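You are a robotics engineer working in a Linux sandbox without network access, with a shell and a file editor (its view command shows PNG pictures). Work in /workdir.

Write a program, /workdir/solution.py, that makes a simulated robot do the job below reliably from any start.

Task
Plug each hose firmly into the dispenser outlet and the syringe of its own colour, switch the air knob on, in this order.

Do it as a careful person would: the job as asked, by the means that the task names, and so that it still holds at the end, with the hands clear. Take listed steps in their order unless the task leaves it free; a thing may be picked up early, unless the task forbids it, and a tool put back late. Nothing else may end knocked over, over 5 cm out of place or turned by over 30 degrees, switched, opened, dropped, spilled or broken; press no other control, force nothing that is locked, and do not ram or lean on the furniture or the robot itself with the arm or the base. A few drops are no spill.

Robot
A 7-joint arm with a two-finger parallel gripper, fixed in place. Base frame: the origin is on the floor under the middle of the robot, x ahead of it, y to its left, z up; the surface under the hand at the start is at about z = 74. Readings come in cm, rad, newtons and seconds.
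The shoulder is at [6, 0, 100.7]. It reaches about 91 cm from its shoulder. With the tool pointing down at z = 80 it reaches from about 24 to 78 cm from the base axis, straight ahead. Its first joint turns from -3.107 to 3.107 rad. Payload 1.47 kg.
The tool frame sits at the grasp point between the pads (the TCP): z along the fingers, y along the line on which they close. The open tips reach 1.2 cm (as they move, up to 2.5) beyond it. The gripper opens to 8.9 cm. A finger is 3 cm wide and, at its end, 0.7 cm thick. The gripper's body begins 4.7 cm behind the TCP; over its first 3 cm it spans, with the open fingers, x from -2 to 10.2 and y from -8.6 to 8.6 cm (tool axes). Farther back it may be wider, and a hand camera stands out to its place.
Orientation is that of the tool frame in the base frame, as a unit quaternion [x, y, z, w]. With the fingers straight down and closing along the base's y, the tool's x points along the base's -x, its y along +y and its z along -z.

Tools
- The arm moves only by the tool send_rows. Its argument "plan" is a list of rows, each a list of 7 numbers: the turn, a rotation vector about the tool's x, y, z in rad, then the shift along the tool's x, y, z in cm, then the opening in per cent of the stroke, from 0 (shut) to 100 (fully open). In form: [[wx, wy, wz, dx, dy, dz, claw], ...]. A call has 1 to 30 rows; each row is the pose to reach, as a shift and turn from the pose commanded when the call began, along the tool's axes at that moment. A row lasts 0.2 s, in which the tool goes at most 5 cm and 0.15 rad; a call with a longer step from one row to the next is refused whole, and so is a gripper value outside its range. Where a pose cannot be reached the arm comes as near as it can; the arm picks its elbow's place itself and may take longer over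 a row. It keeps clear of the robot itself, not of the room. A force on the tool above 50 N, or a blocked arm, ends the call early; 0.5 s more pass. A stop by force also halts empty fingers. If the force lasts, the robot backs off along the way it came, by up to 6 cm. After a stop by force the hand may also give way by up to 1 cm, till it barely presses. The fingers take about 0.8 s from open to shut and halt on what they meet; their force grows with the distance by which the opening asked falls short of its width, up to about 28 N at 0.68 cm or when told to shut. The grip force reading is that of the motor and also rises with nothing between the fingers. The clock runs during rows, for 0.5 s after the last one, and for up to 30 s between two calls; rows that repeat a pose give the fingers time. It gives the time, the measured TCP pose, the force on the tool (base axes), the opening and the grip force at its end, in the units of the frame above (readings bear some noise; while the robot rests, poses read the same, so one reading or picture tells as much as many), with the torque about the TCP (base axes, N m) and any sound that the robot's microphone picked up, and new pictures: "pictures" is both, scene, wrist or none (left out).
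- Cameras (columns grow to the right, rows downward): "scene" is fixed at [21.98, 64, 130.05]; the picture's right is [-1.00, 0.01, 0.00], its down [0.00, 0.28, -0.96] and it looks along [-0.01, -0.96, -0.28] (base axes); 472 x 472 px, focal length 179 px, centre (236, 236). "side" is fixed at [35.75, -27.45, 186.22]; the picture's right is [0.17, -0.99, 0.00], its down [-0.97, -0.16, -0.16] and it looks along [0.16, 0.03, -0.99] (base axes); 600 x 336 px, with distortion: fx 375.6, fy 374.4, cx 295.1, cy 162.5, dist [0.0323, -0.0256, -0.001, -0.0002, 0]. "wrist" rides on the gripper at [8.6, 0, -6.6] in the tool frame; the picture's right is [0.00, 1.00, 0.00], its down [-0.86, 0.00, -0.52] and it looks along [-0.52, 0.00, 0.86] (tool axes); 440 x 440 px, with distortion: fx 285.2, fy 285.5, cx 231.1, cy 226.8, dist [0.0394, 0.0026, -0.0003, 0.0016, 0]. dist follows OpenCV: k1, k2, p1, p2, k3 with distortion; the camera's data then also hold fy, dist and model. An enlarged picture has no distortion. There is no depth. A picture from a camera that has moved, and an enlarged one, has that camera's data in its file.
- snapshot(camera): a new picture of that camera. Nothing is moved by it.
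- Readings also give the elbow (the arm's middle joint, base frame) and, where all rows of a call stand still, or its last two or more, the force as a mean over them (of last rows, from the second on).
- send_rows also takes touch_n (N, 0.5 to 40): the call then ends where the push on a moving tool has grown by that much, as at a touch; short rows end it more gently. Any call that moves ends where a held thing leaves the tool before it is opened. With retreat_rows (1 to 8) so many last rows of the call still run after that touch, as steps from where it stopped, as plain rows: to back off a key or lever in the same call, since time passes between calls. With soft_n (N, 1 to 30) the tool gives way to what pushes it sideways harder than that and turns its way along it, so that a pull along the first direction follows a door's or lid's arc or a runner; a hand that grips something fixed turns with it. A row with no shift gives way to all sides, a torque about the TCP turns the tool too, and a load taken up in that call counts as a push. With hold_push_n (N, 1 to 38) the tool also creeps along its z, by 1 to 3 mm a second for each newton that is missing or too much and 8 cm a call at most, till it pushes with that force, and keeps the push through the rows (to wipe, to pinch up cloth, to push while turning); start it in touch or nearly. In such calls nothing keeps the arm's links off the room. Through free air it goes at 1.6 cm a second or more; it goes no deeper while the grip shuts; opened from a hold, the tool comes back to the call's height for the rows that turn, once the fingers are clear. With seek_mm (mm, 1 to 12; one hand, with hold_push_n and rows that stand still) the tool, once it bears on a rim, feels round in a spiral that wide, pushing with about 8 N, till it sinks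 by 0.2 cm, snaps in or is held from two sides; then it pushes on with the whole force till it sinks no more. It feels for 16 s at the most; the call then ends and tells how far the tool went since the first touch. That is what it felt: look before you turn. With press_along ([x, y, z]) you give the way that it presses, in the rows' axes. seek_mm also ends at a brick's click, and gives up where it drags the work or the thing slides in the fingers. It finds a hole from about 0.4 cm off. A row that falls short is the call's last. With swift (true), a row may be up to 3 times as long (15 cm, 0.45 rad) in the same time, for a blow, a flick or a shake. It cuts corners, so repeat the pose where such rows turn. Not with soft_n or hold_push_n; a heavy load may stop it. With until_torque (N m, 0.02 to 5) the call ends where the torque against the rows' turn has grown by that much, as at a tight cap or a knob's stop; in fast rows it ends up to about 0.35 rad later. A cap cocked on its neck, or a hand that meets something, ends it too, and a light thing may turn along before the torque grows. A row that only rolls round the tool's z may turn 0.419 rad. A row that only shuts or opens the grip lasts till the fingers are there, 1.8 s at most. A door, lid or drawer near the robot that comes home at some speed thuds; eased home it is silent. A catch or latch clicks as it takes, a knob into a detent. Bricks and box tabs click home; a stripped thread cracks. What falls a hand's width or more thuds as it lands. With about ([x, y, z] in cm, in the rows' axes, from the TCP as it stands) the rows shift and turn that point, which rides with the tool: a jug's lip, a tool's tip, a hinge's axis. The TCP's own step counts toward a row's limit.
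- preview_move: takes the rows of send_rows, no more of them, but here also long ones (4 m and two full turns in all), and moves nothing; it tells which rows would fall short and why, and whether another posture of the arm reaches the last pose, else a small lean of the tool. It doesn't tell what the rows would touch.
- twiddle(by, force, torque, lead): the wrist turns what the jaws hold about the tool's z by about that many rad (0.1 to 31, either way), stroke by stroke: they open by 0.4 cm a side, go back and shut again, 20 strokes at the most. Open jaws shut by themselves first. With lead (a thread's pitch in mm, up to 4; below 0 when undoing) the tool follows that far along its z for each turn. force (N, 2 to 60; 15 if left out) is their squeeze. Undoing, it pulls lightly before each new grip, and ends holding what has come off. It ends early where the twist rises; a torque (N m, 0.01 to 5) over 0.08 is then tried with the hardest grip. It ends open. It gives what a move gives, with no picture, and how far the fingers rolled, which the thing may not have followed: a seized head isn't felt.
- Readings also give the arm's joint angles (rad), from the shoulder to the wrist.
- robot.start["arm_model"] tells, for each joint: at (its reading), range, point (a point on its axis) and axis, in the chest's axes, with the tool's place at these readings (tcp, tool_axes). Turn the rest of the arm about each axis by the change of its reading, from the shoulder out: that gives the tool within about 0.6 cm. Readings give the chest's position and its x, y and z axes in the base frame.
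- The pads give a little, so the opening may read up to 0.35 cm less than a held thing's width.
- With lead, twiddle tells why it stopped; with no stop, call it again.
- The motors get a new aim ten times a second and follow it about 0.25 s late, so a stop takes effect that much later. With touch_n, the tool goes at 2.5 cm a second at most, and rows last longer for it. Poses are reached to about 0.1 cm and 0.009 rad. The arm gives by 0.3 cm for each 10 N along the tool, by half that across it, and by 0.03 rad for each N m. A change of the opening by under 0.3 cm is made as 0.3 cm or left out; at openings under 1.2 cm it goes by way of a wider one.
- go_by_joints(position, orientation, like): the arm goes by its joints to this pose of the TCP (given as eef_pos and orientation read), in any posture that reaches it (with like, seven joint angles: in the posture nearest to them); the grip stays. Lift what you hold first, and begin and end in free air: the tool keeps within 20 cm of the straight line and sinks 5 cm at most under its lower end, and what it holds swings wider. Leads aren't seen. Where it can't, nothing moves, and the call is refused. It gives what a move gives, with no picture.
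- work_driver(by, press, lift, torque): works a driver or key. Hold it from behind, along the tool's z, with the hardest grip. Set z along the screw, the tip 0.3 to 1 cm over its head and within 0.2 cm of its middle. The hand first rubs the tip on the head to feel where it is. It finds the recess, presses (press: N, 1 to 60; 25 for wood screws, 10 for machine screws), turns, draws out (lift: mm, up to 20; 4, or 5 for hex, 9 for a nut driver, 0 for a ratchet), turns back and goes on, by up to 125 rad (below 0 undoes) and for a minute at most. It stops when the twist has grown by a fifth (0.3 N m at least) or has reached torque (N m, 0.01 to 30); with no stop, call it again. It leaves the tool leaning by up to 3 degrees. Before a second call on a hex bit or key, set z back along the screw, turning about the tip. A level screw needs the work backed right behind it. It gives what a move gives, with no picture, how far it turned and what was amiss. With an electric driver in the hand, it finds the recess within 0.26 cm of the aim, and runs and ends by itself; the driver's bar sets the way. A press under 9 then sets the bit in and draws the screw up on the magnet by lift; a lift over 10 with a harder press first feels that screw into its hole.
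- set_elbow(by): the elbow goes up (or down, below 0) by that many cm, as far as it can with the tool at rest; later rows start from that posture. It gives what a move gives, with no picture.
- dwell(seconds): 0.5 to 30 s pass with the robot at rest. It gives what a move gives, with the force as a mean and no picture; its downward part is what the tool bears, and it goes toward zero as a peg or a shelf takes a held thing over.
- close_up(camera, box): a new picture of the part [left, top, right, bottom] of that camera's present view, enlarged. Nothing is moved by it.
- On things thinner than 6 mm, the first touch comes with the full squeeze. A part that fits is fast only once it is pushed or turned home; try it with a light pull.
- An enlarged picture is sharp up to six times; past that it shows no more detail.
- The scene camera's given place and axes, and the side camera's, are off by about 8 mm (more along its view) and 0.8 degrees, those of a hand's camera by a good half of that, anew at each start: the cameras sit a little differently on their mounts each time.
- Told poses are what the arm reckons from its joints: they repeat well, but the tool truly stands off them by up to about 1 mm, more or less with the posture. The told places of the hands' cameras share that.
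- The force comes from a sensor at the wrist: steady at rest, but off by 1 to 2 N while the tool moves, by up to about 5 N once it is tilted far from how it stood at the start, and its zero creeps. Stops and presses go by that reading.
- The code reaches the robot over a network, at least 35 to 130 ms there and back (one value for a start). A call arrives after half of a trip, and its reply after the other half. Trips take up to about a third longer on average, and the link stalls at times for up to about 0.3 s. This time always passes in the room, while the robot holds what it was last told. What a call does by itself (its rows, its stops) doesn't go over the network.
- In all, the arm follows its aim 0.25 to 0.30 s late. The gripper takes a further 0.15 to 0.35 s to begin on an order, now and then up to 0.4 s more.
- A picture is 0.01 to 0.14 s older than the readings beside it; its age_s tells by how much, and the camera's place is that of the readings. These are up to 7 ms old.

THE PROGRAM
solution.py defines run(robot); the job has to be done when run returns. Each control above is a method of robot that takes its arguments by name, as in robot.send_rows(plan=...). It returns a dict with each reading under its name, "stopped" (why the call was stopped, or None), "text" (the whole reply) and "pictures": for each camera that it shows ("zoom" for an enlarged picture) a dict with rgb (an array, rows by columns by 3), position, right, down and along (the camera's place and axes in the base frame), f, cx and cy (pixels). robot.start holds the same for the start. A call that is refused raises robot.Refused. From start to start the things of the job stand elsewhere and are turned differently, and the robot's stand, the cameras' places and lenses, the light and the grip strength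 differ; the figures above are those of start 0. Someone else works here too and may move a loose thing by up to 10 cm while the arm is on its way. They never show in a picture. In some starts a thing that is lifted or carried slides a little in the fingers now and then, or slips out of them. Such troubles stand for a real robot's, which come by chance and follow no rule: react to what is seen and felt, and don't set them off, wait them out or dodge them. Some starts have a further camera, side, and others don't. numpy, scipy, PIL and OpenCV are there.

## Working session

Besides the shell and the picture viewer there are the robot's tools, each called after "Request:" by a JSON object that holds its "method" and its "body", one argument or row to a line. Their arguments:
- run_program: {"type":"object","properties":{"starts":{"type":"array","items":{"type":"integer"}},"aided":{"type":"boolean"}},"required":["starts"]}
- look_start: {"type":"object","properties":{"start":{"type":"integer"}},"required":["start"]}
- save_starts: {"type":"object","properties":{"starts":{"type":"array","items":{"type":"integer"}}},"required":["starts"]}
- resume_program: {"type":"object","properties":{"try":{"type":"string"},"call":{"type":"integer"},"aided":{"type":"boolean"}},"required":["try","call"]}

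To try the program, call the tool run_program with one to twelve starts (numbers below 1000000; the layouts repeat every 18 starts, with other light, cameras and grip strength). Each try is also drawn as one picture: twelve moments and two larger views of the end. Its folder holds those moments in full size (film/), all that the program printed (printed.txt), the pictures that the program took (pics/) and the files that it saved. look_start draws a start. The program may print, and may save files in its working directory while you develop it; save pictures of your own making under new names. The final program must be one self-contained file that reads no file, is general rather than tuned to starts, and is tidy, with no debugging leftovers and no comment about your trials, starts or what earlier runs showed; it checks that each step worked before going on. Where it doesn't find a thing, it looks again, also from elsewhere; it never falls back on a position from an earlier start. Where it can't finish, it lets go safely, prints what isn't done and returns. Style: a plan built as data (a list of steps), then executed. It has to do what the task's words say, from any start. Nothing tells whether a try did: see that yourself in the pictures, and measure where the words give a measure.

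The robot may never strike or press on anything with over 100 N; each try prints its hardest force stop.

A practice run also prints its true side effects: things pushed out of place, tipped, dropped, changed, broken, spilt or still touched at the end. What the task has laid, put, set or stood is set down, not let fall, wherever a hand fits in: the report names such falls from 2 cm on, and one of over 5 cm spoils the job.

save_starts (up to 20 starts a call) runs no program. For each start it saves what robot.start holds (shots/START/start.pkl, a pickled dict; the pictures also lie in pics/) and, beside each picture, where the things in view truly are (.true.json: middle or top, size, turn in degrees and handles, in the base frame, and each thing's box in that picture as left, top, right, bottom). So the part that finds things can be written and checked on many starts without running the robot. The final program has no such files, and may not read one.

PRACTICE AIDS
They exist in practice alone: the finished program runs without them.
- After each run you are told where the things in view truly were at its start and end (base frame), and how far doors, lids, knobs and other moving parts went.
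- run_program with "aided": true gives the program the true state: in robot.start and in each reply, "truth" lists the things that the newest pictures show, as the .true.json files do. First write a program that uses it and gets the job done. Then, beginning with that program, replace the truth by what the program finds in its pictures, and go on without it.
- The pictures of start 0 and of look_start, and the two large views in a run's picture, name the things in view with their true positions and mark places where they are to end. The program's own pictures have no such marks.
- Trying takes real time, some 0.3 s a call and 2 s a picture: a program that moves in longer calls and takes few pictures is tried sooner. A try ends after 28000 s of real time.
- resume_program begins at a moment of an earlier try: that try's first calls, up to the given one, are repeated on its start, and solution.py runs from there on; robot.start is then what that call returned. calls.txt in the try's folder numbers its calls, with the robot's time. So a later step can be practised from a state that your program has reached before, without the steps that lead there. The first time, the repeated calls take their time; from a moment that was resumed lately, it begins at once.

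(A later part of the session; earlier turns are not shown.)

```bash
cd /workdir && wc -l src/*.py && cat src/a_base.py
```

```text
  316 src/a_base.py
  330 src/b_vision.py
  286 src/c_bench.py
  805 src/d_job.py
 1737 total
"""Plug three hoses between an enamel dispenser and its syringes, then switch the air on.

Lengths are in cm, angles in rad and forces in N. Everything is found with the wrist camera.
"""
import itertools
from contextlib import suppress
from dataclasses import dataclass, replace
from functools import cached_property, lru_cache

import cv2
import numpy as np
from scipy import ndimage
from scipy.optimize import least_squares
from scipy.spatial.transform import Rotation
import pickle, time  # DEV
np.set_printoptions(precision=2, suppress=True, linewidth=200)  # DEV
def note(*a):  # DEV
    with open('log.txt', 'a') as f: print(*a, file=f)  # DEV

DEG = np.pi / 180
UP = np.array([0.0, 0.0, 1.0])
TABLE = 74.0
COLOURS = ('red', 'yellow', 'green')

# A plug is a hexagonal body with a pin in front and a ferrule behind. Its x points to the pin.
BODY = 2.6
CORNER = 0.866
FLAT = 0.75
PIN = 0.95
TIP = BODY / 2 + PIN
HOSE = 0.45


class Failed(Exception):
    """A step cannot be finished."""


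class Mishap(Failed):
    """A move went wrong in a way that another attempt may put right."""


# ---------------------------------------------------------------------------- geometry

def unit(vector):
    return np.asarray(vector, float) / np.linalg.norm(vector)


def wrap(angle):
    return (angle + np.pi) % (2 * np.pi) - np.pi


def spin(vector):
    return Rotation.from_rotvec(vector).as_matrix()


def spin_of(matrix):
    return Rotation.from_matrix(matrix).as_rotvec()


def towards(heading):
    return np.array([np.cos(heading), np.sin(heading), 0.0])


def heading_of(vector):
    return np.arctan2(vector[1], vector[0])


def attitude(heading, pitch):
    """Hand axes with the camera on the side of heading and the fingers swung that way by pitch."""
    ahead = towards(heading)
    x = np.cos(pitch) * ahead + np.sin(pitch) * UP
    z = np.sin(pitch) * ahead - np.cos(pitch) * UP
    return np.column_stack([x, np.cross(z, x), z])


def aligning(source, target):
    """The least rotation that takes one unit vector to another."""
    axis = np.cross(source, target)
    return spin(axis / (np.linalg.norm(axis) + 1e-12) * np.arccos(np.clip(source @ target, -1, 1)))


@dataclass(frozen=True, eq=False)
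class Pose:
    p: np.ndarray
    R: np.ndarray

    def __call__(self, points):
        return np.asarray(points, float) @ self.R.T + self.p

    def __mul__(self, other):
        return Pose(self(other.p), self.R @ other.R)

    def __sub__(self, shift):
        return Pose(self.p - shift, self.R)

    def __add__(self, shift):
        return Pose(self.p + shift, self.R)

    def local(self, points):
        return (np.asarray(points, float) - self.p) @ self.R

    def inverse(self):
        return Pose(-self.p @ self.R, self.R.T)

    def varied(self, change):
        """Shifted and turned along its own axes."""
        return self * Pose(change[:3], spin(change[3:]))


def prism(back, front, radius):
    angles = np.arange(6) * np.pi / 3
    return np.array([[x, radius * np.cos(a), radius * np.sin(a)] for x in (back, front) for a in angles])


def corners(low, high):
    return np.array(list(itertools.product(*zip(low, high))), float)


def box_surface(low, high, spacing=1.0):
    axes = [np.linspace(a, b, int(np.ceil((b - a) / spacing)) + 1) for a, b in zip(low, high)]
    grid = np.array(list(itertools.product(*axes)))
    return grid[(np.isclose(grid, low) | np.isclose(grid, high)).any(1)]


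PLUG_BODY = prism(-BODY / 2, BODY / 2, CORNER)
PLUG_PIN = prism(BODY / 2, TIP, 0.33)
PLUG_FERRULE = prism(-BODY / 2 - 0.9, -BODY / 2, 0.58)
PLUG_TAIL = prism(-BODY / 2 - 2.0, -BODY / 2 - 0.7, 0.58)


# ---------------------------------------------------------------------------- the arm

STROKE = 8.9
PAD = 1.5


def reach_of_fingers(width):
    """How far the finger tips stand beyond the TCP at this opening."""
    return np.sqrt(5.5 ** 2 - (width / 2 - 0.89) ** 2) - 3.0


@lru_cache(maxsize=None)
def hand_points(width):
    """Points on the outside of the hand, in the tool frame."""
    tip, inner = reach_of_fingers(width), width / 2
    finger = [((-1.5, inner, tip - 1.6), (1.5, inner + 0.75, tip)),
              ((-1.6, inner, tip - 3.8), (1.6, inner + 1.6, tip - 1.6)),
              ((-1.8, inner, tip - 4.8), (1.8, inner + 2.8, tip - 3.8)),
              ((-2.0, inner, -6.0), (2.0, inner + 4.1, tip - 4.8))]
    body = [((-2.2, -5.3, -7.7), (2.2, 5.3, -4.7)), ((-3.8, -5.3, -15), (3.8, 5.3, -7.7)),
            ((6.5, -2.3, -10), (11.6, 2.3, -5.3)), ((3.8, -1.2, -16), (10, 1.2, -10)),
            ((-6.6, -3, -14), (-3.8, 3, -9)), ((-4.2, -4.2, -29), (4.2, 4.2, -15))]
    one = np.vstack([box_surface(*box) for box in finger])
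    return np.vstack([one, one * [1, -1, 1]] + [box_surface(*box, 1.6) for box in body])


class Chain:
    """Kinematics and springiness of the arm."""

    JOINT_GIVE = np.array([1.2, 1.1, 1.1, 1.1, 1.1, 1.9, 1.9]) * 1e-3
    TOOL_GIVE = np.array([1.6, 1.6, 2.8]) * 1e-4
    TOOL_TWIST = 0.026
    CENTRING = np.array([0, 0, 0.2, 0, 0.06, 0, 0.01])
    POST = np.array([-10.5, 17.0])      # the robot's own camera post

    def __init__(self, start):
        model = start['arm_model']
        chest = Pose(np.array(start['chest position']), np.array(start['chest axes']).T)
        self.rest = np.array(model['at'])
        self.limits = np.array(model['range']) + [0.04, -0.04]
        self.points = chest(model['point'])
        self.axes = np.array([unit(axis) for axis in model['axis']]) @ chest.R.T
        self.tool = Pose(chest(model['tcp']), spin(spin_of(chest.R @ np.array(model['tool_axes']).T)))
        self.shoulder = self.points[0]

    def forward(self, joints):
        """The tool's pose, and the point and axis of each joint."""
        link, points, axes = Pose(np.zeros(3), np.eye(3)), [], []
        for turn, point, axis in zip(spin(self.axes * (joints - self.rest)[:, None]), self.points, self.axes):
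            points.append(link(point))
            axes.append(link.R @ axis)
            link = link * Pose(point - turn @ point, turn)
        return link * self.tool, np.array(points), np.array(axes)

    def jacobian(self, joints, length):
        tool, points, axes = self.forward(joints)
        return tool, np.vstack([np.cross(axes, tool.p - points).T / length, axes.T])

    def off_post(self, joints):
        """The room between the arm and the post."""
        if joints[0] < 1.2:
            return np.inf
        tool, points, _ = self.forward(joints)
        links = np.linspace(points[[1, 3, 5]], [points[3], points[5], tool.p], 8).reshape(-1, 3)
        return np.linalg.norm(links[:, :2] - self.POST, axis=1).min() - 10.5

    def solve(self, pose, seed, centring=5):
        """Joint angles near seed that reach pose, or None."""
        joints = np.array(seed, float)
        for step in range(centring + 25):
            tool, jacobian = self.jacobian(joints, 30)
            error = np.r_[(pose.p - tool.p) / 30, spin_of(pose.R @ tool.R.T)]
            if step >= centring and np.linalg.norm(error) < 2e-3:
                return joints
            inverse = jacobian.T @ np.linalg.inv(jacobian @ jacobian.T + 1e-3 * np.eye(6))
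            change = inverse @ error
            if step < centring:
                urge = self.CENTRING * joints
                urge[0] += 0.1 * max(0.0, 6 - self.off_post(joints))
                change -= (np.eye(7) - inverse @ jacobian) @ urge
            joints = np.clip(joints + change * min(1, 0.3 / (np.abs(change).max() + 1e-9)), *self.limits.T)
        return None

    def bearing(self, point):
        return heading_of(point - self.shoulder)

    def heading(self, pose):
        """Where the camera's side of the hand points, unwrapped the way the wrist has to turn."""
        bearing = self.bearing(pose.p)
        return bearing + wrap(heading_of(pose.R[:, 1]) + np.pi / 2 - bearing)

    def posture(self, pose):
        """The elbow-up joint angles that reach pose, or None."""
        bearing = self.bearing(pose.p)
        roll = np.clip(bearing - self.heading(pose), -2.9, 2.9)
        return self.solve(pose, [bearing, 0, 0, 1.7, 0, 1.4, roll], centring=30)

    def line(self, start, end, pace, turn):
        """Poses on the straight way from start to end, at most pace and turn apart."""
        first, last = self.heading(start), self.heading(end)
        upright = spin(-first * UP) @ start.R
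        tilt = spin_of(spin(-last * UP) @ end.R @ upright.T)
        steps = max(np.linalg.norm(end.p - start.p) / pace, np.linalg.norm(np.abs(tilt) + abs(last - first) * UP) / turn)
        shares = np.linspace(0, 1, int(steps) + 2)[1:]
        return [Pose(start.p + s * (end.p - start.p), spin((first + s * (last - first)) * UP) @ spin(s * tilt) @ upright)
                for s in shares]

    def compliance(self, joints):
        """Shift (m) and turn of the tool for each N and N m on it, in base axes."""
        tool, jacobian = self.jacobian(joints, 100)
        give = (jacobian * self.JOINT_GIVE) @ jacobian.T
        give[:3, :3] += tool.R @ np.diag(self.TOOL_GIVE) @ tool.R.T
        give[3:, 3:] += self.TOOL_TWIST * np.eye(3)
        return give


class Arm:
    """Moves the robot and keeps its latest readings."""

    def __init__(self, robot):
        self.robot = robot
        self.chain = Chain(robot.start)
        self.opening = 100.0
        self.sounds = ''
        self.read(robot.start)

    def read(self, reply):
        self.pose = Pose(np.array(reply['eef_pos']), Rotation.from_quat(reply['orientation']).as_matrix())
        self.joints = np.array(reply['joint angles'])
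        self.width = reply['gripper_width']
        self.force = np.array(reply.get('mean force', reply['wrist_force']))
        self.stopped = reply.get('stopped')
        self.sounds += ' '.join(line for line in reply['text'].splitlines() if line.startswith('heard'))
        self.clock = reply['clock']; self.reply = reply  # DEV
        if self.stopped or 'heard' in reply['text']: note('   !', self.clock, self.stopped, [l for l in reply['text'].splitlines() if l.startswith('heard')])  # DEV

    def send(self, poses, **options):
        rows = [[*spin_of(self.pose.R.T @ pose.R), *self.pose.local(pose.p), self.opening] for pose in poses]
        try:
            self.read(self.robot.send_rows(plan=np.array(rows).tolist(), pictures='none', **options))
        except self.robot.Refused as refusal:
            raise Mishap(f'a move was refused: {refusal}') from refusal

    def slide(self, *route, pace=3.0, turn=0.11, **options):
        """Go along straight lines through the poses of route; a stop on the way ends the move."""
        poses = [self.pose]
        for pose in route:
            poses += self.chain.line(poses[-1], pose, pace, turn)
        poses = poses[1:] + poses[-1:]
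        for first in range(0, len(poses), 30):
            self.send(poses[first:first + 30], **options)
            if self.stopped:
                return

    def move(self, *route, **options):
        """Like slide, but the hand has to arrive."""
        self.slide(*route, **options)
        if self.stopped:
            raise Mishap(f'the move was stopped: {self.stopped}')
        if np.linalg.norm(self.pose.p - route[-1].p) > 1.2:
            raise Mishap('the arm fell short')

    def swing(self, pose, joints):
        try:
            self.read(self.robot.go_by_joints(position=pose.p.tolist(), like=joints.tolist(),
                                              orientation=Rotation.from_matrix(pose.R).as_quat().tolist()))
        except self.robot.Refused:
            note('   refused', repr(__import__('sys').exc_info()[1]))  # DEV
            self.move(pose)
        if self.stopped:
            raise Mishap(f'the move was stopped: {self.stopped}')

    def nudge(self, shift=(0, 0, 0), turn=(0, 0, 0)):
        """Change the commanded pose a little, then stand still to feel the force."""
        steps = int(max(np.linalg.norm(shift) / 0.6, np.linalg.norm(turn) / 0.05)) + 1
        poses = [Pose(self.pose.p + np.multiply(shift, s), spin(np.multiply(turn, s)) @ self.pose.R)
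                 for s in np.linspace(0, 1, steps + 1)[1:]]
        self.send(poses + poses[-1:] * 2)
        if self.stopped:
            raise Mishap(f'the push was stopped: {self.stopped}')

    def open_to(self, width):
        opening = 100 * width / STROKE
        if opening != self.opening:
            self.opening = opening
            self.send([self.pose])
```

```bash
cd /workdir && cat src/d_job.py | head -c 29000
```

```text
# ---------------------------------------------------------------------------- the job

class Job:
    """The steps of the work. Each raises Failed unless it has seen or felt that it worked."""

    # Hand heading, hand pitch and distance of the views that measure the holes.
    OUTLET_VIEWS = [(140, -10, 30), (-140, -10, 30), (-170, -35, 23), (110, -5, 24), (-110, -5, 24),
                    (-165, -15, 26), (165, -15, 26)]
    SYRINGE_VIEWS = [(-170, -25, 20), (-90, 30, 24), (0, 31, 22), (0, 5, 30), (130, 0, 24),
                     (0, 55, 22), (-45, 55, 24), (-130, -15, 22), (30, 50, 24), (-170, -38, 28)]
    PLUG_VIEWS = {'outlet': [(0, 31, 24), (30, 38, 24), (-30, 38, 24)],
                  'syringe': [(-170, -38, 20), (-150, -38, 20), (-178, -30, 24)]}
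    CANOPY_VIEWS = [(-80, 55, 36), (0, 5, 36), (40, 45, 38), (-30, 40, 42), (30, 31, 42)]
    # Camera places over the bench (x, y from the end's usual area, height) and hand pitches for finding plugs.
    SEARCH_VIEWS = [(-15, 0, 42, 31), (-6, -9, 38, 31), (-9, 14, 42, 31), (-22, 0, 36, 50), (-15, 0, 55, 31), (2, -5, 40, 15)]
    # Aims across a socket, tried in turn while the pin lands on the rim.
    AIMS = [(0, 0), (0, 0), (0, 0.25), (0, -0.25), (0.25, 0), (-0.25, 0), (0, 0.45), (0, -0.45)]
    # The pushes on a plug as it is held and from behind, and the least depth of a pin in its hole at such a push.
    PUSHES = (5, 10, 14, 18, 22, 25, 28, 31, 33)
    PUSHES_BEHIND = (8, 15, 22, 27, 31, 35, 38, 41, 44)
    ENTRY = {14: 0.08, 18: 0.17}
    # Doubt in the pose of a held plug, along and about its axes.
    STEADY = np.array([0.3, 0.05, 0.002, 0.002, 0.002, 0.002])
    SLID = np.array([0.4, 0.05, 0.25, 0.1, 0.01, 0.01])
    SWUNG = np.array([0.4, 0.05, 0.25, 0.1, 0.1, 0.01])
    SEATED = np.array([0.4, 0.08, 0.08, 0.3, 0.04, 0.04])
    # The widest gap under a plug that counts as home.
    FLUSH = 0.22

    def __init__(self, robot):
        self.arm = Arm(robot)
        self.eye = Eye(self.arm)
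        self.bench = self.pilot = None
        self.held = None        # the pose of the plug in the fingers, in the tool frame
        self.match = 0.0        # how well that pose fitted the picture when the plug was taken
        self.taken_at = None    # where the hand took it
        self.tried = []         # the grips that the hand has set out for
        self.air_on = False

    # -- finding the station

    def overview(self, bearing):
        arm = self.arm
        spot = arm.chain.shoulder * [1, 1, 0] + 52 * towards(bearing) + TABLE * UP
        pose = self.eye.aimed(spot, 55, attitude(bearing, 40 * DEG))
        posture = arm.chain.posture(pose)
        if posture is None:
            raise Failed('the arm cannot look over the bench')
        arm.swing(pose, posture)
        return self.eye.look()

    def find_station(self):
        """Look round for the dispenser's knob and the three syringes."""
        arm, views = self.arm, []
        arm.move(arm.pose + max(0.0, TABLE + 44 - arm.pose.p[2]) * UP)
        bearing = arm.chain.bearing(arm.pose.p)
        for turn in (0, 35, -35, 70, -60):
            views.append(self.overview(bearing + turn * DEG))
            self.eye.balance(views[-1])
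            knobs = find_knobs(views[-1])
            if knobs:
                bearing = arm.chain.bearing(views[-1].on_level(knobs[0][0], TABLE + 11))
                break
        views = views[-1:]
        for turn in (-12, -30, 6, 24, -45):
            views.append(self.overview(bearing + turn * DEG))
            if len(views) == 2:
                self.eye.balance(views[-1])
            knobs = triangulate([(view, knob) for view in views for knob, _ in find_knobs(view)])
            holes = {colour: [hole for hole in self.holes_in(views, colour) if knobs and hole[2] > knobs[0][2] - 2]
                     for colour in COLOURS}
            syringes = row_of_three(holes)
            note('station', turn, knobs[:1], syringes)  # DEV
            if syringes:
                self.bench = Bench(knobs[0], syringes, arm.chain.shoulder)
                self.pilot = Pilot(arm, self.bench)
                return
        raise Failed('the dispenser and the syringes were not found')

    @staticmethod
    def holes_in(views, colour):
        return triangulate([(view, pixel) for view in views for pixel in find_holes(view, colour)[:6]])

    def view_from(self, points, heading, pitch, distance, margin=3.0):
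        """A picture of points from that side, or None where the arm cannot get there."""
        pose = self.eye.aimed(np.reshape(points, (-1, 3)).mean(0), distance, self.bench.attitude(heading * DEG, pitch * DEG), above=0.15)
        if not (self.pilot.admits(pose, self.arm.width, 2.0) and self.pilot.reaches(pose, self.arm.width)):
            note('   no view', heading, pitch, distance)  # DEV
            return None
        self.pilot.go(pose)
        return self.eye.look(points, margin)

    def views_of(self, points, places, most=6):
        return list(itertools.islice(filter(None, (self.view_from(points, *place) for place in places)), most))

    def measure_holes(self):
        """Find the outlets, then fit the six holes and the camera's mount to views from all sides."""
        bench = self.bench
        panel = bench.frame([[bench.front, y, TABLE + 4.5] for y in (-10, 6)])
        views = self.views_of(panel, self.OUTLET_VIEWS)
        outlets = row_of_three({colour: [hole for hole in self.holes_in(views, colour)
                                         if hole[2] < bench.knob[2] and np.linalg.norm(hole - bench.knob) < 20]
                                for colour in COLOURS})
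        if outlets is None:
            raise Failed('the outlets were not found')
        bench.sockets += [Socket('outlet', colour, hole) for colour, hole in outlets.items()]
        views += self.views_of([socket.hole for socket in bench.of('syringe')], self.SYRINGE_VIEWS)
        found = {(view, colour): find_holes(view, colour) for view in views for colour in COLOURS}
        holes = np.array([socket.hole for socket in bench.sockets])
        for tolerance in (2.0, 0.15):
            sightings = []
            for view, (index, socket) in itertools.product(views, enumerate(bench.sockets)):
                facing = unit(holes[index] - view.camera.p) @ bench.way_in(socket)
                near = [pixel for pixel in found[view, socket.colour]
                        if np.linalg.norm(pixel - view.project(holes[index])) < tolerance * view.scale(holes[index])]
                sightings += [(view, index, pixel) for pixel in near[:1] if facing > 0.3]
            counts = np.bincount([index for _, index, _ in sightings], minlength=len(holes))
            if counts.min() < 2:
                raise Failed('not every hole could be measured')
            self.eye.mount, holes, misses = adjust(sightings, holes)
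            note('adjust', counts, self.eye.mount[:3], self.eye.mount[3:] / DEG, 'miss', np.round([np.median(misses), misses.max()], 3))  # DEV
        for socket, hole in zip(bench.sockets, holes):
            socket.hole = hole
        bench.settle()
        self.measure_knob()
        note('holes', bench.heading / DEG, bench.knob, '\n', bench.frame.local(holes).T)  # DEV
        pickle.dump((self.eye.mount, self.eye.gain, bench.knob, [(s.kind, s.colour, s.hole) for s in bench.sockets]), open('cal.pkl', 'wb'))  # DEV

    def measure_knob(self):
        """Place the knob's top exactly, from two sides."""
        sightings = []
        for place in ((0, 18, 22), (0, 44, 22), (50, 20, 24), (-50, 20, 24)):
            view = self.view_from(self.bench.knob, *place, margin=5.0)
            sightings += [(view, knob) for knob, _ in find_knobs(view)[:1]] if view else []
            found = triangulate(sightings)
            if found:
                self.bench.knob = found[0]
                self.bench.settle()
                return
        raise Failed('the knob could not be measured')

    # -- finding and freeing plugs

    def look_down(self, x, y, height, pitch=31):
        """A picture of the table from that place over the bench, or None where the arm cannot get there."""
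        for back in (0, 5, 10):
            axes = self.bench.attitude(0, (pitch + back) * DEG)
            pose = Pose(self.bench.frame([x - back, y, TABLE + height]) - axes @ self.eye.seat.p, axes)
            if self.pilot.admits(pose, STROKE, 2.0):
                self.pilot.go(pose)
                self.arm.open_to(STROKE)
                return self.bench.hide(self.eye.look())
        return None

    def locate(self, socket):
        """The loose plug that belongs into socket (None where none lies in sight), and a view of the table there."""
        bench, partner = self.bench, self.bench.partner(socket)
        own, other = [np.mean([bench.frame.local(s.hole)[1] for s in bench.of(kind)]) for kind in (socket.kind, partner.kind)]
        side, sights = np.sign(own - other), []
        for view in filter(None, (self.look_down(x, own + (8 - y) * side, *rest) for x, y, *rest in self.SEARCH_VIEWS)):
            plugs = find_plugs(view, socket.colour)
            plug = max(plugs, key=lambda plug: side * bench.frame.local(plug.p)[1], default=None)
            if plug and (partner.plugged or len(plugs) > 1 or side * (bench.frame.local(plug.p)[1] - (own + other) / 2) > 0):
                return plug, view
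            sights.append((plug, view))
        if not sights:
            raise Failed('the arm cannot look at the table')
        return max(sights, key=lambda sight: (sight[0] is not None, sight[1].mask(socket.colour).sum()))

    def survey(self, socket):
        """Find where the hoses of the other syringes hang."""
        bench = self.bench
        colours = [other.colour for other in bench.of('syringe') if other.plugged and other.colour != socket.colour]
        area = np.array([other.hole for other in bench.sockets]) * [1, 1, 0] + (TABLE + 9) * UP - 9 * bench.frame.R[:, 0]
        views = self.views_of(area, [(*place, 30.0) for place in self.CANOPY_VIEWS], 3) if colours else []
        self.pilot.canopy = Canopy(bench, views, colours)
        if colours: cv2.imwrite(f'canopy_{int(self.arm.clock):04d}.png', cv2.resize(np.uint8(np.clip(self.pilot.canopy.top[::-1, ::-1] - TABLE, 0, 25) * 10), None, fx=4, fy=4, interpolation=0))  # DEV

    def has_room(self, grip, margin=0.25):
        """Whether the hand can come down to grip, with that margin to the dispenser and the rack."""
        pose = grip.pose()
        return (self.bench.gap(pose(hand_points(grip.opening)), self.bench.boxes()) > margin
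                and self.pilot.admits(pose, grip.opening, 0.25)
                and self.pilot.passable([pose, pose + 3 * UP, self.hover(pose)], grip.opening, 0.5)
                and self.pilot.reaches(self.hover(pose), grip.opening))

    def is_free(self, grip, tangle):
        """Whether grip takes nothing else with it, and has not come to nothing twice already."""
        return sum(grip.resembles(other) for other in self.tried) < 2 and tangle.spares(grip)

    def ready(self, socket, plug, pitch, margin=0.25):
        """Whether the hand has room to take a plug that lies so, and to lift it towards socket."""
        grip = plug_grip(plug, STYLES[socket.kind], pitch)
        pose = grip.pose()
        aloft = socket.hole * [1, 1, 0] + self.pilot.HIGH * UP - 10 * self.bench.frame.R[:, 0]
        return (not self.pilot.canopy.covers(np.linspace(plug.p + 4 * UP, aloft, 40))
                and not self.pilot.snags([self.hover(pose), pose], grip.opening, depth=10.1) and self.has_room(grip, margin))

    def grip_for(self, socket, plug, view):
        """The best grip that takes plug to socket as it lies, or None."""
        style, tangle = STYLES[socket.kind], Tangle(view, plug)
        grips = [plug_grip(plug, style, pitch) for pitch in style.pick_pitches]
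        return next((grip for grip in grips if self.is_free(grip, tangle) and self.ready(socket, plug, grip.pitch)), None)

    @staticmethod
    def hover(pose):
        return pose + 11 * unit(0.3 * UP - pose.R[:, 2])

    def in_front(self, plug):
        """Whether the plug lies where its hose cannot run behind the syringes."""
        local, columns = self.bench.frame.local(plug.p), np.array(self.bench.columns)
        return local[0] < self.bench.front - 3.5 or local[1] > columns[:, 1, 1].max() + 6

    def unthread(self, rank):
        """Bring the plug for a syringe out in front of the rack."""
        self.free(self.bench.ranked('syringe')[rank], to_take=False)

    def free(self, socket, to_take=True):
        """Shift the plug for socket until it lies in front and ready to be taken. Gives its pose and the grip for it."""
        crossed = 0
        for _ in range(10):
            self.survey(socket)
            plug, view = self.locate(socket)
            if plug: note(self.arm.clock, 'free', socket, self.bench.frame.local(plug.p), round(wrap(heading_of(plug.R[:, 0]) - self.bench.heading) / DEG), self.in_front(plug), to_take and [(self.is_free(plug_grip(plug, STYLES[socket.kind], p), Tangle(view, plug)), bool(self.ready(socket, plug, p))) for p in STYLES[socket.kind].pick_pitches])  # DEV
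            try:
                if plug is None:
                    moved = self.draw_out(socket, view)
                elif not self.in_front(plug):
                    moved = self.shift(socket, plug, view) or self.shift_other_end(socket, plug)
                elif not to_take:
                    return plug, None
                elif socket.kind == 'syringe' and crossed < 3 and self.uncross(socket, view):
                    moved, crossed = True, crossed + 1
                else:
                    grip = self.grip_for(socket, plug, view)
                    if grip:
                        return plug, grip
                    moved = self.shift(socket, plug, view) or self.shift_other_end(socket, plug)
                if not moved:
                    raise Failed(f'the {socket.colour} hose cannot be reached')
            except Mishap:
                note('   mishap', repr(__import__('sys').exc_info()[1]))  # DEV
                self.let_go()
        raise Failed(f'the {socket.colour} plug could not be laid free')

    def uncross(self, socket, view):
        """Bring a plug to the front whose hose lies over the one for socket, and would be wound round it."""
        bench = self.bench
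        hose = bench.frame.local(view.on_level(np.argwhere(view.mask(socket.colour))[:, ::-1], TABLE + HOSE / 2))
        for other in bench.of('syringe'):
            for plug in find_plugs(view, other.colour) if other is not socket and not other.plugged else []:
                local = bench.frame.local(plug.p)
                gaps = np.linalg.norm(hose - local, axis=1)
                if gaps.min() > 14 or hose[gaps.argmin(), 0] > local[0] + 1:
                    continue
                if (self.ends_on_top(view, plug, other.colour, socket.colour)
                        and self.shift(other, plug, view, behind=hose[gaps < gaps.min() + 10, 0].min() - 5)):
                    return True
        return False

    def ends_on_top(self, view, plug, colour, other):
        """Whether the hose of plug lies over the other one where the two cross nearest to plug."""
        meetings, seen = find_meetings(view, colour, other), []
        for point in sorted(meetings, key=lambda point: np.linalg.norm(point - plug.p)):
            if any(np.linalg.norm(point - middle) < 4 for middle in seen):
                continue
            seen.append(point)
            close = self.bench.hide(self.eye.look(point, margin=9.0))
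            over, under = [[np.linalg.norm(crossing - plug.p) for crossing in find_crossings(close, *pair)]
                           for pair in ((other, colour), (colour, other))]
            note('   crossings', colour, other, self.bench.frame.local(plug.p), self.bench.frame.local(point), np.array(over), np.array(under))  # DEV
            if over or under:
                return min(over, default=np.inf) < min(under, default=np.inf)
        return False

    def grips_on_hose(self, socket, view, end):
        partner = self.bench.partner(socket)
        return hose_grips([(point, heading) for point, heading in find_hose(view, socket.colour)
                           if not (partner.plugged and np.linalg.norm(point - partner.hole) < 13)], end)

    def shift(self, socket, plug, view, behind=np.inf):
        """Draw plug onto open table, if possible no farther in than behind. False where there is no way to."""
        tangle = Tangle(view, plug)

        def goals(grip):
            near = np.linalg.norm(grip.spot - plug.p) < 7
            return self.resting_places(socket, plug, grip, tangle, behind) if near else self.pulls(plug.p, grip)

        return self.drag(spare_grips(plug) + self.grips_on_hose(socket, view, plug.p), goals, tangle)

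    def shift_other_end(self, socket, plug):
        """Pull plug along by the far end of its hose."""
        partner = self.bench.partner(socket)
        end, view = (None, None) if partner.plugged else self.locate(partner)
        if end is None:
            return False
        grips = spare_grips(end) + self.grips_on_hose(socket, view, end.p)
        grips.sort(key=lambda grip: np.linalg.norm(grip.spot - plug.p) // 6)
        return self.drag(grips, lambda grip: self.pulls(plug.p, grip), Tangle(view, end))

    def draw_out(self, socket, view):
        """Pull at a hose whose plug is hidden or does not lie on the table."""
        unseen = lying(socket.hole, 0.0)
        note('   draw out', socket)  # DEV
        return self.drag(self.grips_on_hose(socket, view, unseen.p), lambda grip: self.pulls(unseen.p, grip), Tangle(view, unseen))

    def drag(self, grips, goals, tangle):
        """Take the first of grips that serves, and lay what it holds at one of its goals."""
        arm, pilot = self.arm, self.pilot
        for grip in grips:
            start = grip.pose()
            if not self.is_free(grip, tangle) or pilot.snags([self.hover(start), start], grip.opening) or not self.has_room(grip):
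                continue
            for route in filter(None, (self.drag_route(grip, goal) for goal in itertools.islice(goals(grip), 8))):
                note('   shift', self.bench.frame.local(grip.spot), round(wrap(grip.heading - self.bench.heading) / DEG), round(grip.pitch / DEG), grip.thickness, grip.height, self.bench.frame.local(route[-1].p) - self.bench.frame.local(start.p), len(route))  # DEV
                self.tried.append(grip)
                arm.open_to(grip.opening)
                pilot.go(self.hover(start))
                self.take(grip)
                arm.move(*route[1:-1], pace=1.0, touch_n=9)
                arm.slide(route[-1] + 0.1 * UP, pace=0.5, touch_n=3)
                self.let_go()
                return True
        return False

    def drag_route(self, grip, goal):
        """A free way for the hand from grip to goal, or None."""
        bench, start = self.bench, grip.pose()
        depth = bench.frame.local(grip.spot)[0] - bench.front
        out = start + 0.7 * UP - max(0.0, depth + 6) * bench.frame.R[:, 0]
        detours = [[start + bench.frame.R @ [-depth - far, side, 4]] for far in (14, 18, 22) for side in (0, 6)]
        if self.pilot.admits(goal, grip.opening, 0.5):
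            for detour in [[]] + detours * bool(self.pilot.canopy.top.any()):
                route = [start, start + 0.7 * UP, out, out + 2 * UP, *detour, goal + 3 * UP, goal]
                if not self.pilot.snags(route, grip.opening) and self.pilot.passable(route[:-1], grip.opening, 0.5):
                    return route
        return None

    def pulls(self, end, grip):
        """Where the hand may stop when it pulls the distant end of a hose along."""
        bench = self.bench
        away = bench.frame.R.T @ unit(grip.spot - end)
        for depth, pull in itertools.product((16, 13), (11, 6, 0) if self.pilot.canopy.top.any() else (4, 0)):
            shift = np.array([min(bench.front - depth - bench.frame.local(grip.spot)[0], 0), pull * away[1], 0])
            if np.linalg.norm(shift) > 3:
                yield grip.pose() + bench.frame.R @ shift

    def resting_places(self, socket, plug, grip, tangle, behind):
        """Where the hand may end when it shifts a plug with that grip, the best place first."""
        bench, style, partner = self.bench, STYLES[socket.kind], self.bench.partner(socket)
        spot, by_hose, places = bench.frame.local(grip.spot), grip.thickness == HOSE, []
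        turn = 0.0 if by_hose else np.clip(wrap(bench.heading + style.rest_heading - heading_of(plug.R[:, 0])), -1.0, 1.0)
        others = tangle.all & ~tangle.view.mask(socket.colour)
        patch = np.array([[x, y, -0.5] for x in np.arange(-3, 3.1, 0.25) for y in np.arange(-3.2, 3.3, 0.25)])
        trail = np.array([[x, y, -0.5] for x in np.arange(-13, -3, 0.25) for y in np.arange(-2, 2.1, 0.25)])
        lane = bench.frame.local(socket.hole)[1] - 6 if socket.kind == 'syringe' and partner.plugged else np.inf
        for x, y in itertools.product(bench.front - np.arange(7, 22, 1.5), np.arange(min(0, lane - spot[1]) - 7.5, 8, 1.5)):
            shift = bench.frame.R @ [x - spot[0], y, 0]
            motion = Pose(grip.spot + shift, spin(turn * UP)) * Pose(-grip.spot, np.eye(3))
            laid = motion * plug
            local = bench.frame.local(laid.p)
            taut = partner.plugged and np.linalg.norm(laid.p - partner.hole) > max(42, np.linalg.norm(plug.p - partner.hole))
            if np.linalg.norm(shift) > 2.5 and not taut and local[0] < bench.front - 6.5:
                crowding = 3 * tangle.share(others, laid(patch)) + tangle.view.sample(tangle.plugs, laid(trail)).mean()
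                pushing = max(0.0, -shift @ plug.R[:, 0]) / 4 + (max(0.0, shift @ plug.R[:, 0]) if by_hose else 0.0)
                misplaced = 8 * max(0.0, local[0] - behind) + max(0.0, local[1] - lane)
                places.append((100 * crowding + 0.3 * np.linalg.norm(shift) + pushing + misplaced, motion))
        motions = [motion for _, motion in sorted(places, key=lambda pair: pair[0])[:100]]
        for pitch, trailing in [(pitch, True) for pitch in style.pick_pitches] + [(style.pick_pitches[0], False)]:
            for motion in motions:
                laid = motion * plug
                sprung = lying(laid.p, heading_of(laid.p - plug([-14, 0, 0])))
                if (not trailing or self.ready(socket, sprung, pitch, 0.6)) and self.ready(socket, laid, pitch, 1.2):
                    yield motion * grip.pose()

    # -- taking and leaving

    def take(self, grip):
        """From the hover over a grip: come down, shut the fingers and check what they hold."""
        arm, pose = self.arm, grip.pose()
        arm.open_to(grip.opening)
        arm.move(pose + 3 * UP)
        arm.slide(pose - (grip.thickness == HOSE) * 0.15 * UP, pace=0.45, touch_n=3)
        note('   down', arm.pose.p - pose.p, arm.force)  # DEV
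        if arm.pose.p[2] > pose.p[2] + 0.35:
            raise Mishap('the fingers came down on something')
        if arm.stopped:
            arm.nudge(0.04 * UP)
        arm.open_to(0)
        self.taken_at = arm.pose
        note('   width', arm.width)  # DEV
        if not grip.thickness - 0.35 < arm.width < grip.thickness + 0.45:
            raise Mishap('the fingers did not get a clean hold')

    def let_go(self):
        """Open the fingers and lift them clear."""
        self.held = self.taken_at = None
        self.arm.open_to(3.2)
        self.arm.slide(self.arm.pose + 3 * UP, pace=1.0)

    def pick(self, socket):
        """Take the plug for socket off the table."""
        plug, grip = self.free(socket)
        self.tried.append(grip)
        if not self.pilot.reaches(self.hover(grip.pose()), self.arm.width):
            self.arm.open_to(grip.opening)
        self.pilot.go(self.hover(grip.pose()))
        view = self.bench.hide(self.eye.look(plug.p, margin=6.0))
        near = [pose for pose in find_plugs(view, socket.colour) if np.linalg.norm(pose.p - plug.p) < 2.5]
        if not near:
            raise Mishap('the plug is no longer where it was')
        note('   relook', near[0].p - plug.p, near[0].R[:, 0] @ plug.R[:, 0], [(t['centre'], t['yaw']) for t in self.eye.truth or [] if t['name'] == socket.colour + ' hose plug'], near[0].p, heading_of(near[0].R[:, 0]) / DEG - 90)  # DEV
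        plug, style = near[0], STYLES[socket.kind]
        grip = plug_grip(plug, style, grip.pitch)
        narrow = replace(grip, opening=grip.opening - 0.3)
        if not (Tangle(view, plug).spares(narrow) and self.has_room(narrow)):
            self.tried += 2 * [plug_grip(plug, style, pitch) for pitch in style.pick_pitches]
            raise Mishap('the plug does not lie free')
        self.take(grip)
        self.held = self.between_pads(self.arm.pose.inverse() * lying(plug.p, grip.heading))
        self.held, self.match = self.fit_held(self.view_of_hand(socket.colour), socket.colour, self.held, self.STEADY)
        if self.match < 0.92:
            raise Mishap('the plug does not sit as it should')

    def put_back(self):
        """Lay a held plug down where it was taken, and free the hand."""
        arm = self.arm
        try:
            if self.held is not None and arm.width > 0.2:
                if np.linalg.norm(arm.pose.p - self.taken_at.p) > 4:
                    self.carry(self.taken_at + 3 * UP)
                arm.slide(self.taken_at, pace=0.5, touch_n=3)
        except Mishap:
            note('   put back:', repr(__import__('sys').exc_info()[1]))  # DEV
            self.lower()
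        self.let_go()

    def lower(self):
        """Take the hand back from the sockets and down until it meets something."""
        arm, bench = self.arm, self.bench
        back = max(0.0, bench.frame.local(arm.pose.p)[0] - bench.front + 12)
        arm.slide(arm.pose + UP, arm.pose + UP - back * bench.frame.R[:, 0], pace=1.0, touch_n=12)
        lowest = arm.pose(hand_points(round(arm.width, 1)))[:, 2].min()
        arm.slide(arm.pose - (lowest - TABLE - 0.5) * UP, pace=0.5, touch_n=4)

    def ways(self, low, high):
        """Ways for a held plug from low over the table to high before a socket, the plainest first."""
        bench, ways = self.bench, []
        turning = self.arm.chain.line(low, high, 100, 0.05)
        for back, rise in itertools.product((6, 10, 3), (3, 7)):
            before = high + bench.frame.R @ [-back, 0, rise if high.p[2] < TABLE + 12 else rise - 3]
            ways.append((abs(back - 6) + rise, [before]))
            for share, x, y, z in itertools.product((0.15, 0.5, 0.85), (-8, -4, 0, 4), (0, 5, 10), (-3, 2)):
                middle = Pose((low.p + before.p) / 2 + bench.frame.R @ [x, y, z], turning[int(share * len(turning))].R)
                ways.append((abs(back - 6) + rise + 3 + abs(x) + y + 6 * abs(share - 0.5), [middle, before]))
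        return [[low, *way, high] for _, way in sorted(ways, key=lambda pair: pair[0])]

    def carry(self, goal):
        """Bring the held plug to goal, by a way in front of the dispenser and the rack."""
        arm = self.arm
        start = arm.pose + max(0.0, TABLE + 5.5 - arm.pose.p[2]) * UP
        if np.linalg.norm(goal.p - self.taken_at.p) < 4:
            routes = [way[::-1] for way in self.ways(goal, start)]
        else:
            routes = self.ways(start, goal)
        for margin, route in itertools.product((1.2, 0.5), routes):
            if self.pilot.passable(route, arm.width, margin, self.held):
                note('   carry', routes.index(route), [self.bench.frame.local(p.p) for p in route])  # DEV
                return arm.move(*route, pace=2.0, turn=0.08)
        raise Mishap('there is no free way for the plug')

    @staticmethod
    def between_pads(held):
        """The nearest pose of a plug that two flat pads allow."""
        return Pose(held.p * [1, 0, 1], aligning(held.R[:, 0], unit(held.R[:, 0] * [1, 0, 1])) @ held.R)

    def view_of_hand(self, colour):
        """A picture of the held plug, with the fingers blanked out."""
        view = self.eye.look((self.arm.pose * self.held)(np.vstack([PLUG_BODY, PLUG_PIN])), margin=0.9)
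        width = self.arm.width
        finger = corners((-1.6, width / 2 - 0.1, -3), (1.6, 2.5, reach_of_fingers(width)))
        for side in (1, -1):
            view.hidden |= view.outline(self.eye.hand_in(view)(finger * [1, side, 1]))
        view.hidden |= view.image.max(2) < 25
        view.fill_glare(colour, 1.2 * view.scale(self.arm.pose(self.held.p)))
        return view

    def fit_held(self, view, colour, guess, spread):
        hand = self.eye.hand_in(view)
        pose, match = fit_plug(view, colour, hand * guess, spread)
        change = (hand * self.held).inverse() * pose  # DEV
        note('   inspect', change.p, spin_of(change.R) / DEG, round(match, 3), self.arm.width, 'tip', change([TIP, 0, 0]) - [TIP, 0, 0])  # DEV
  
```

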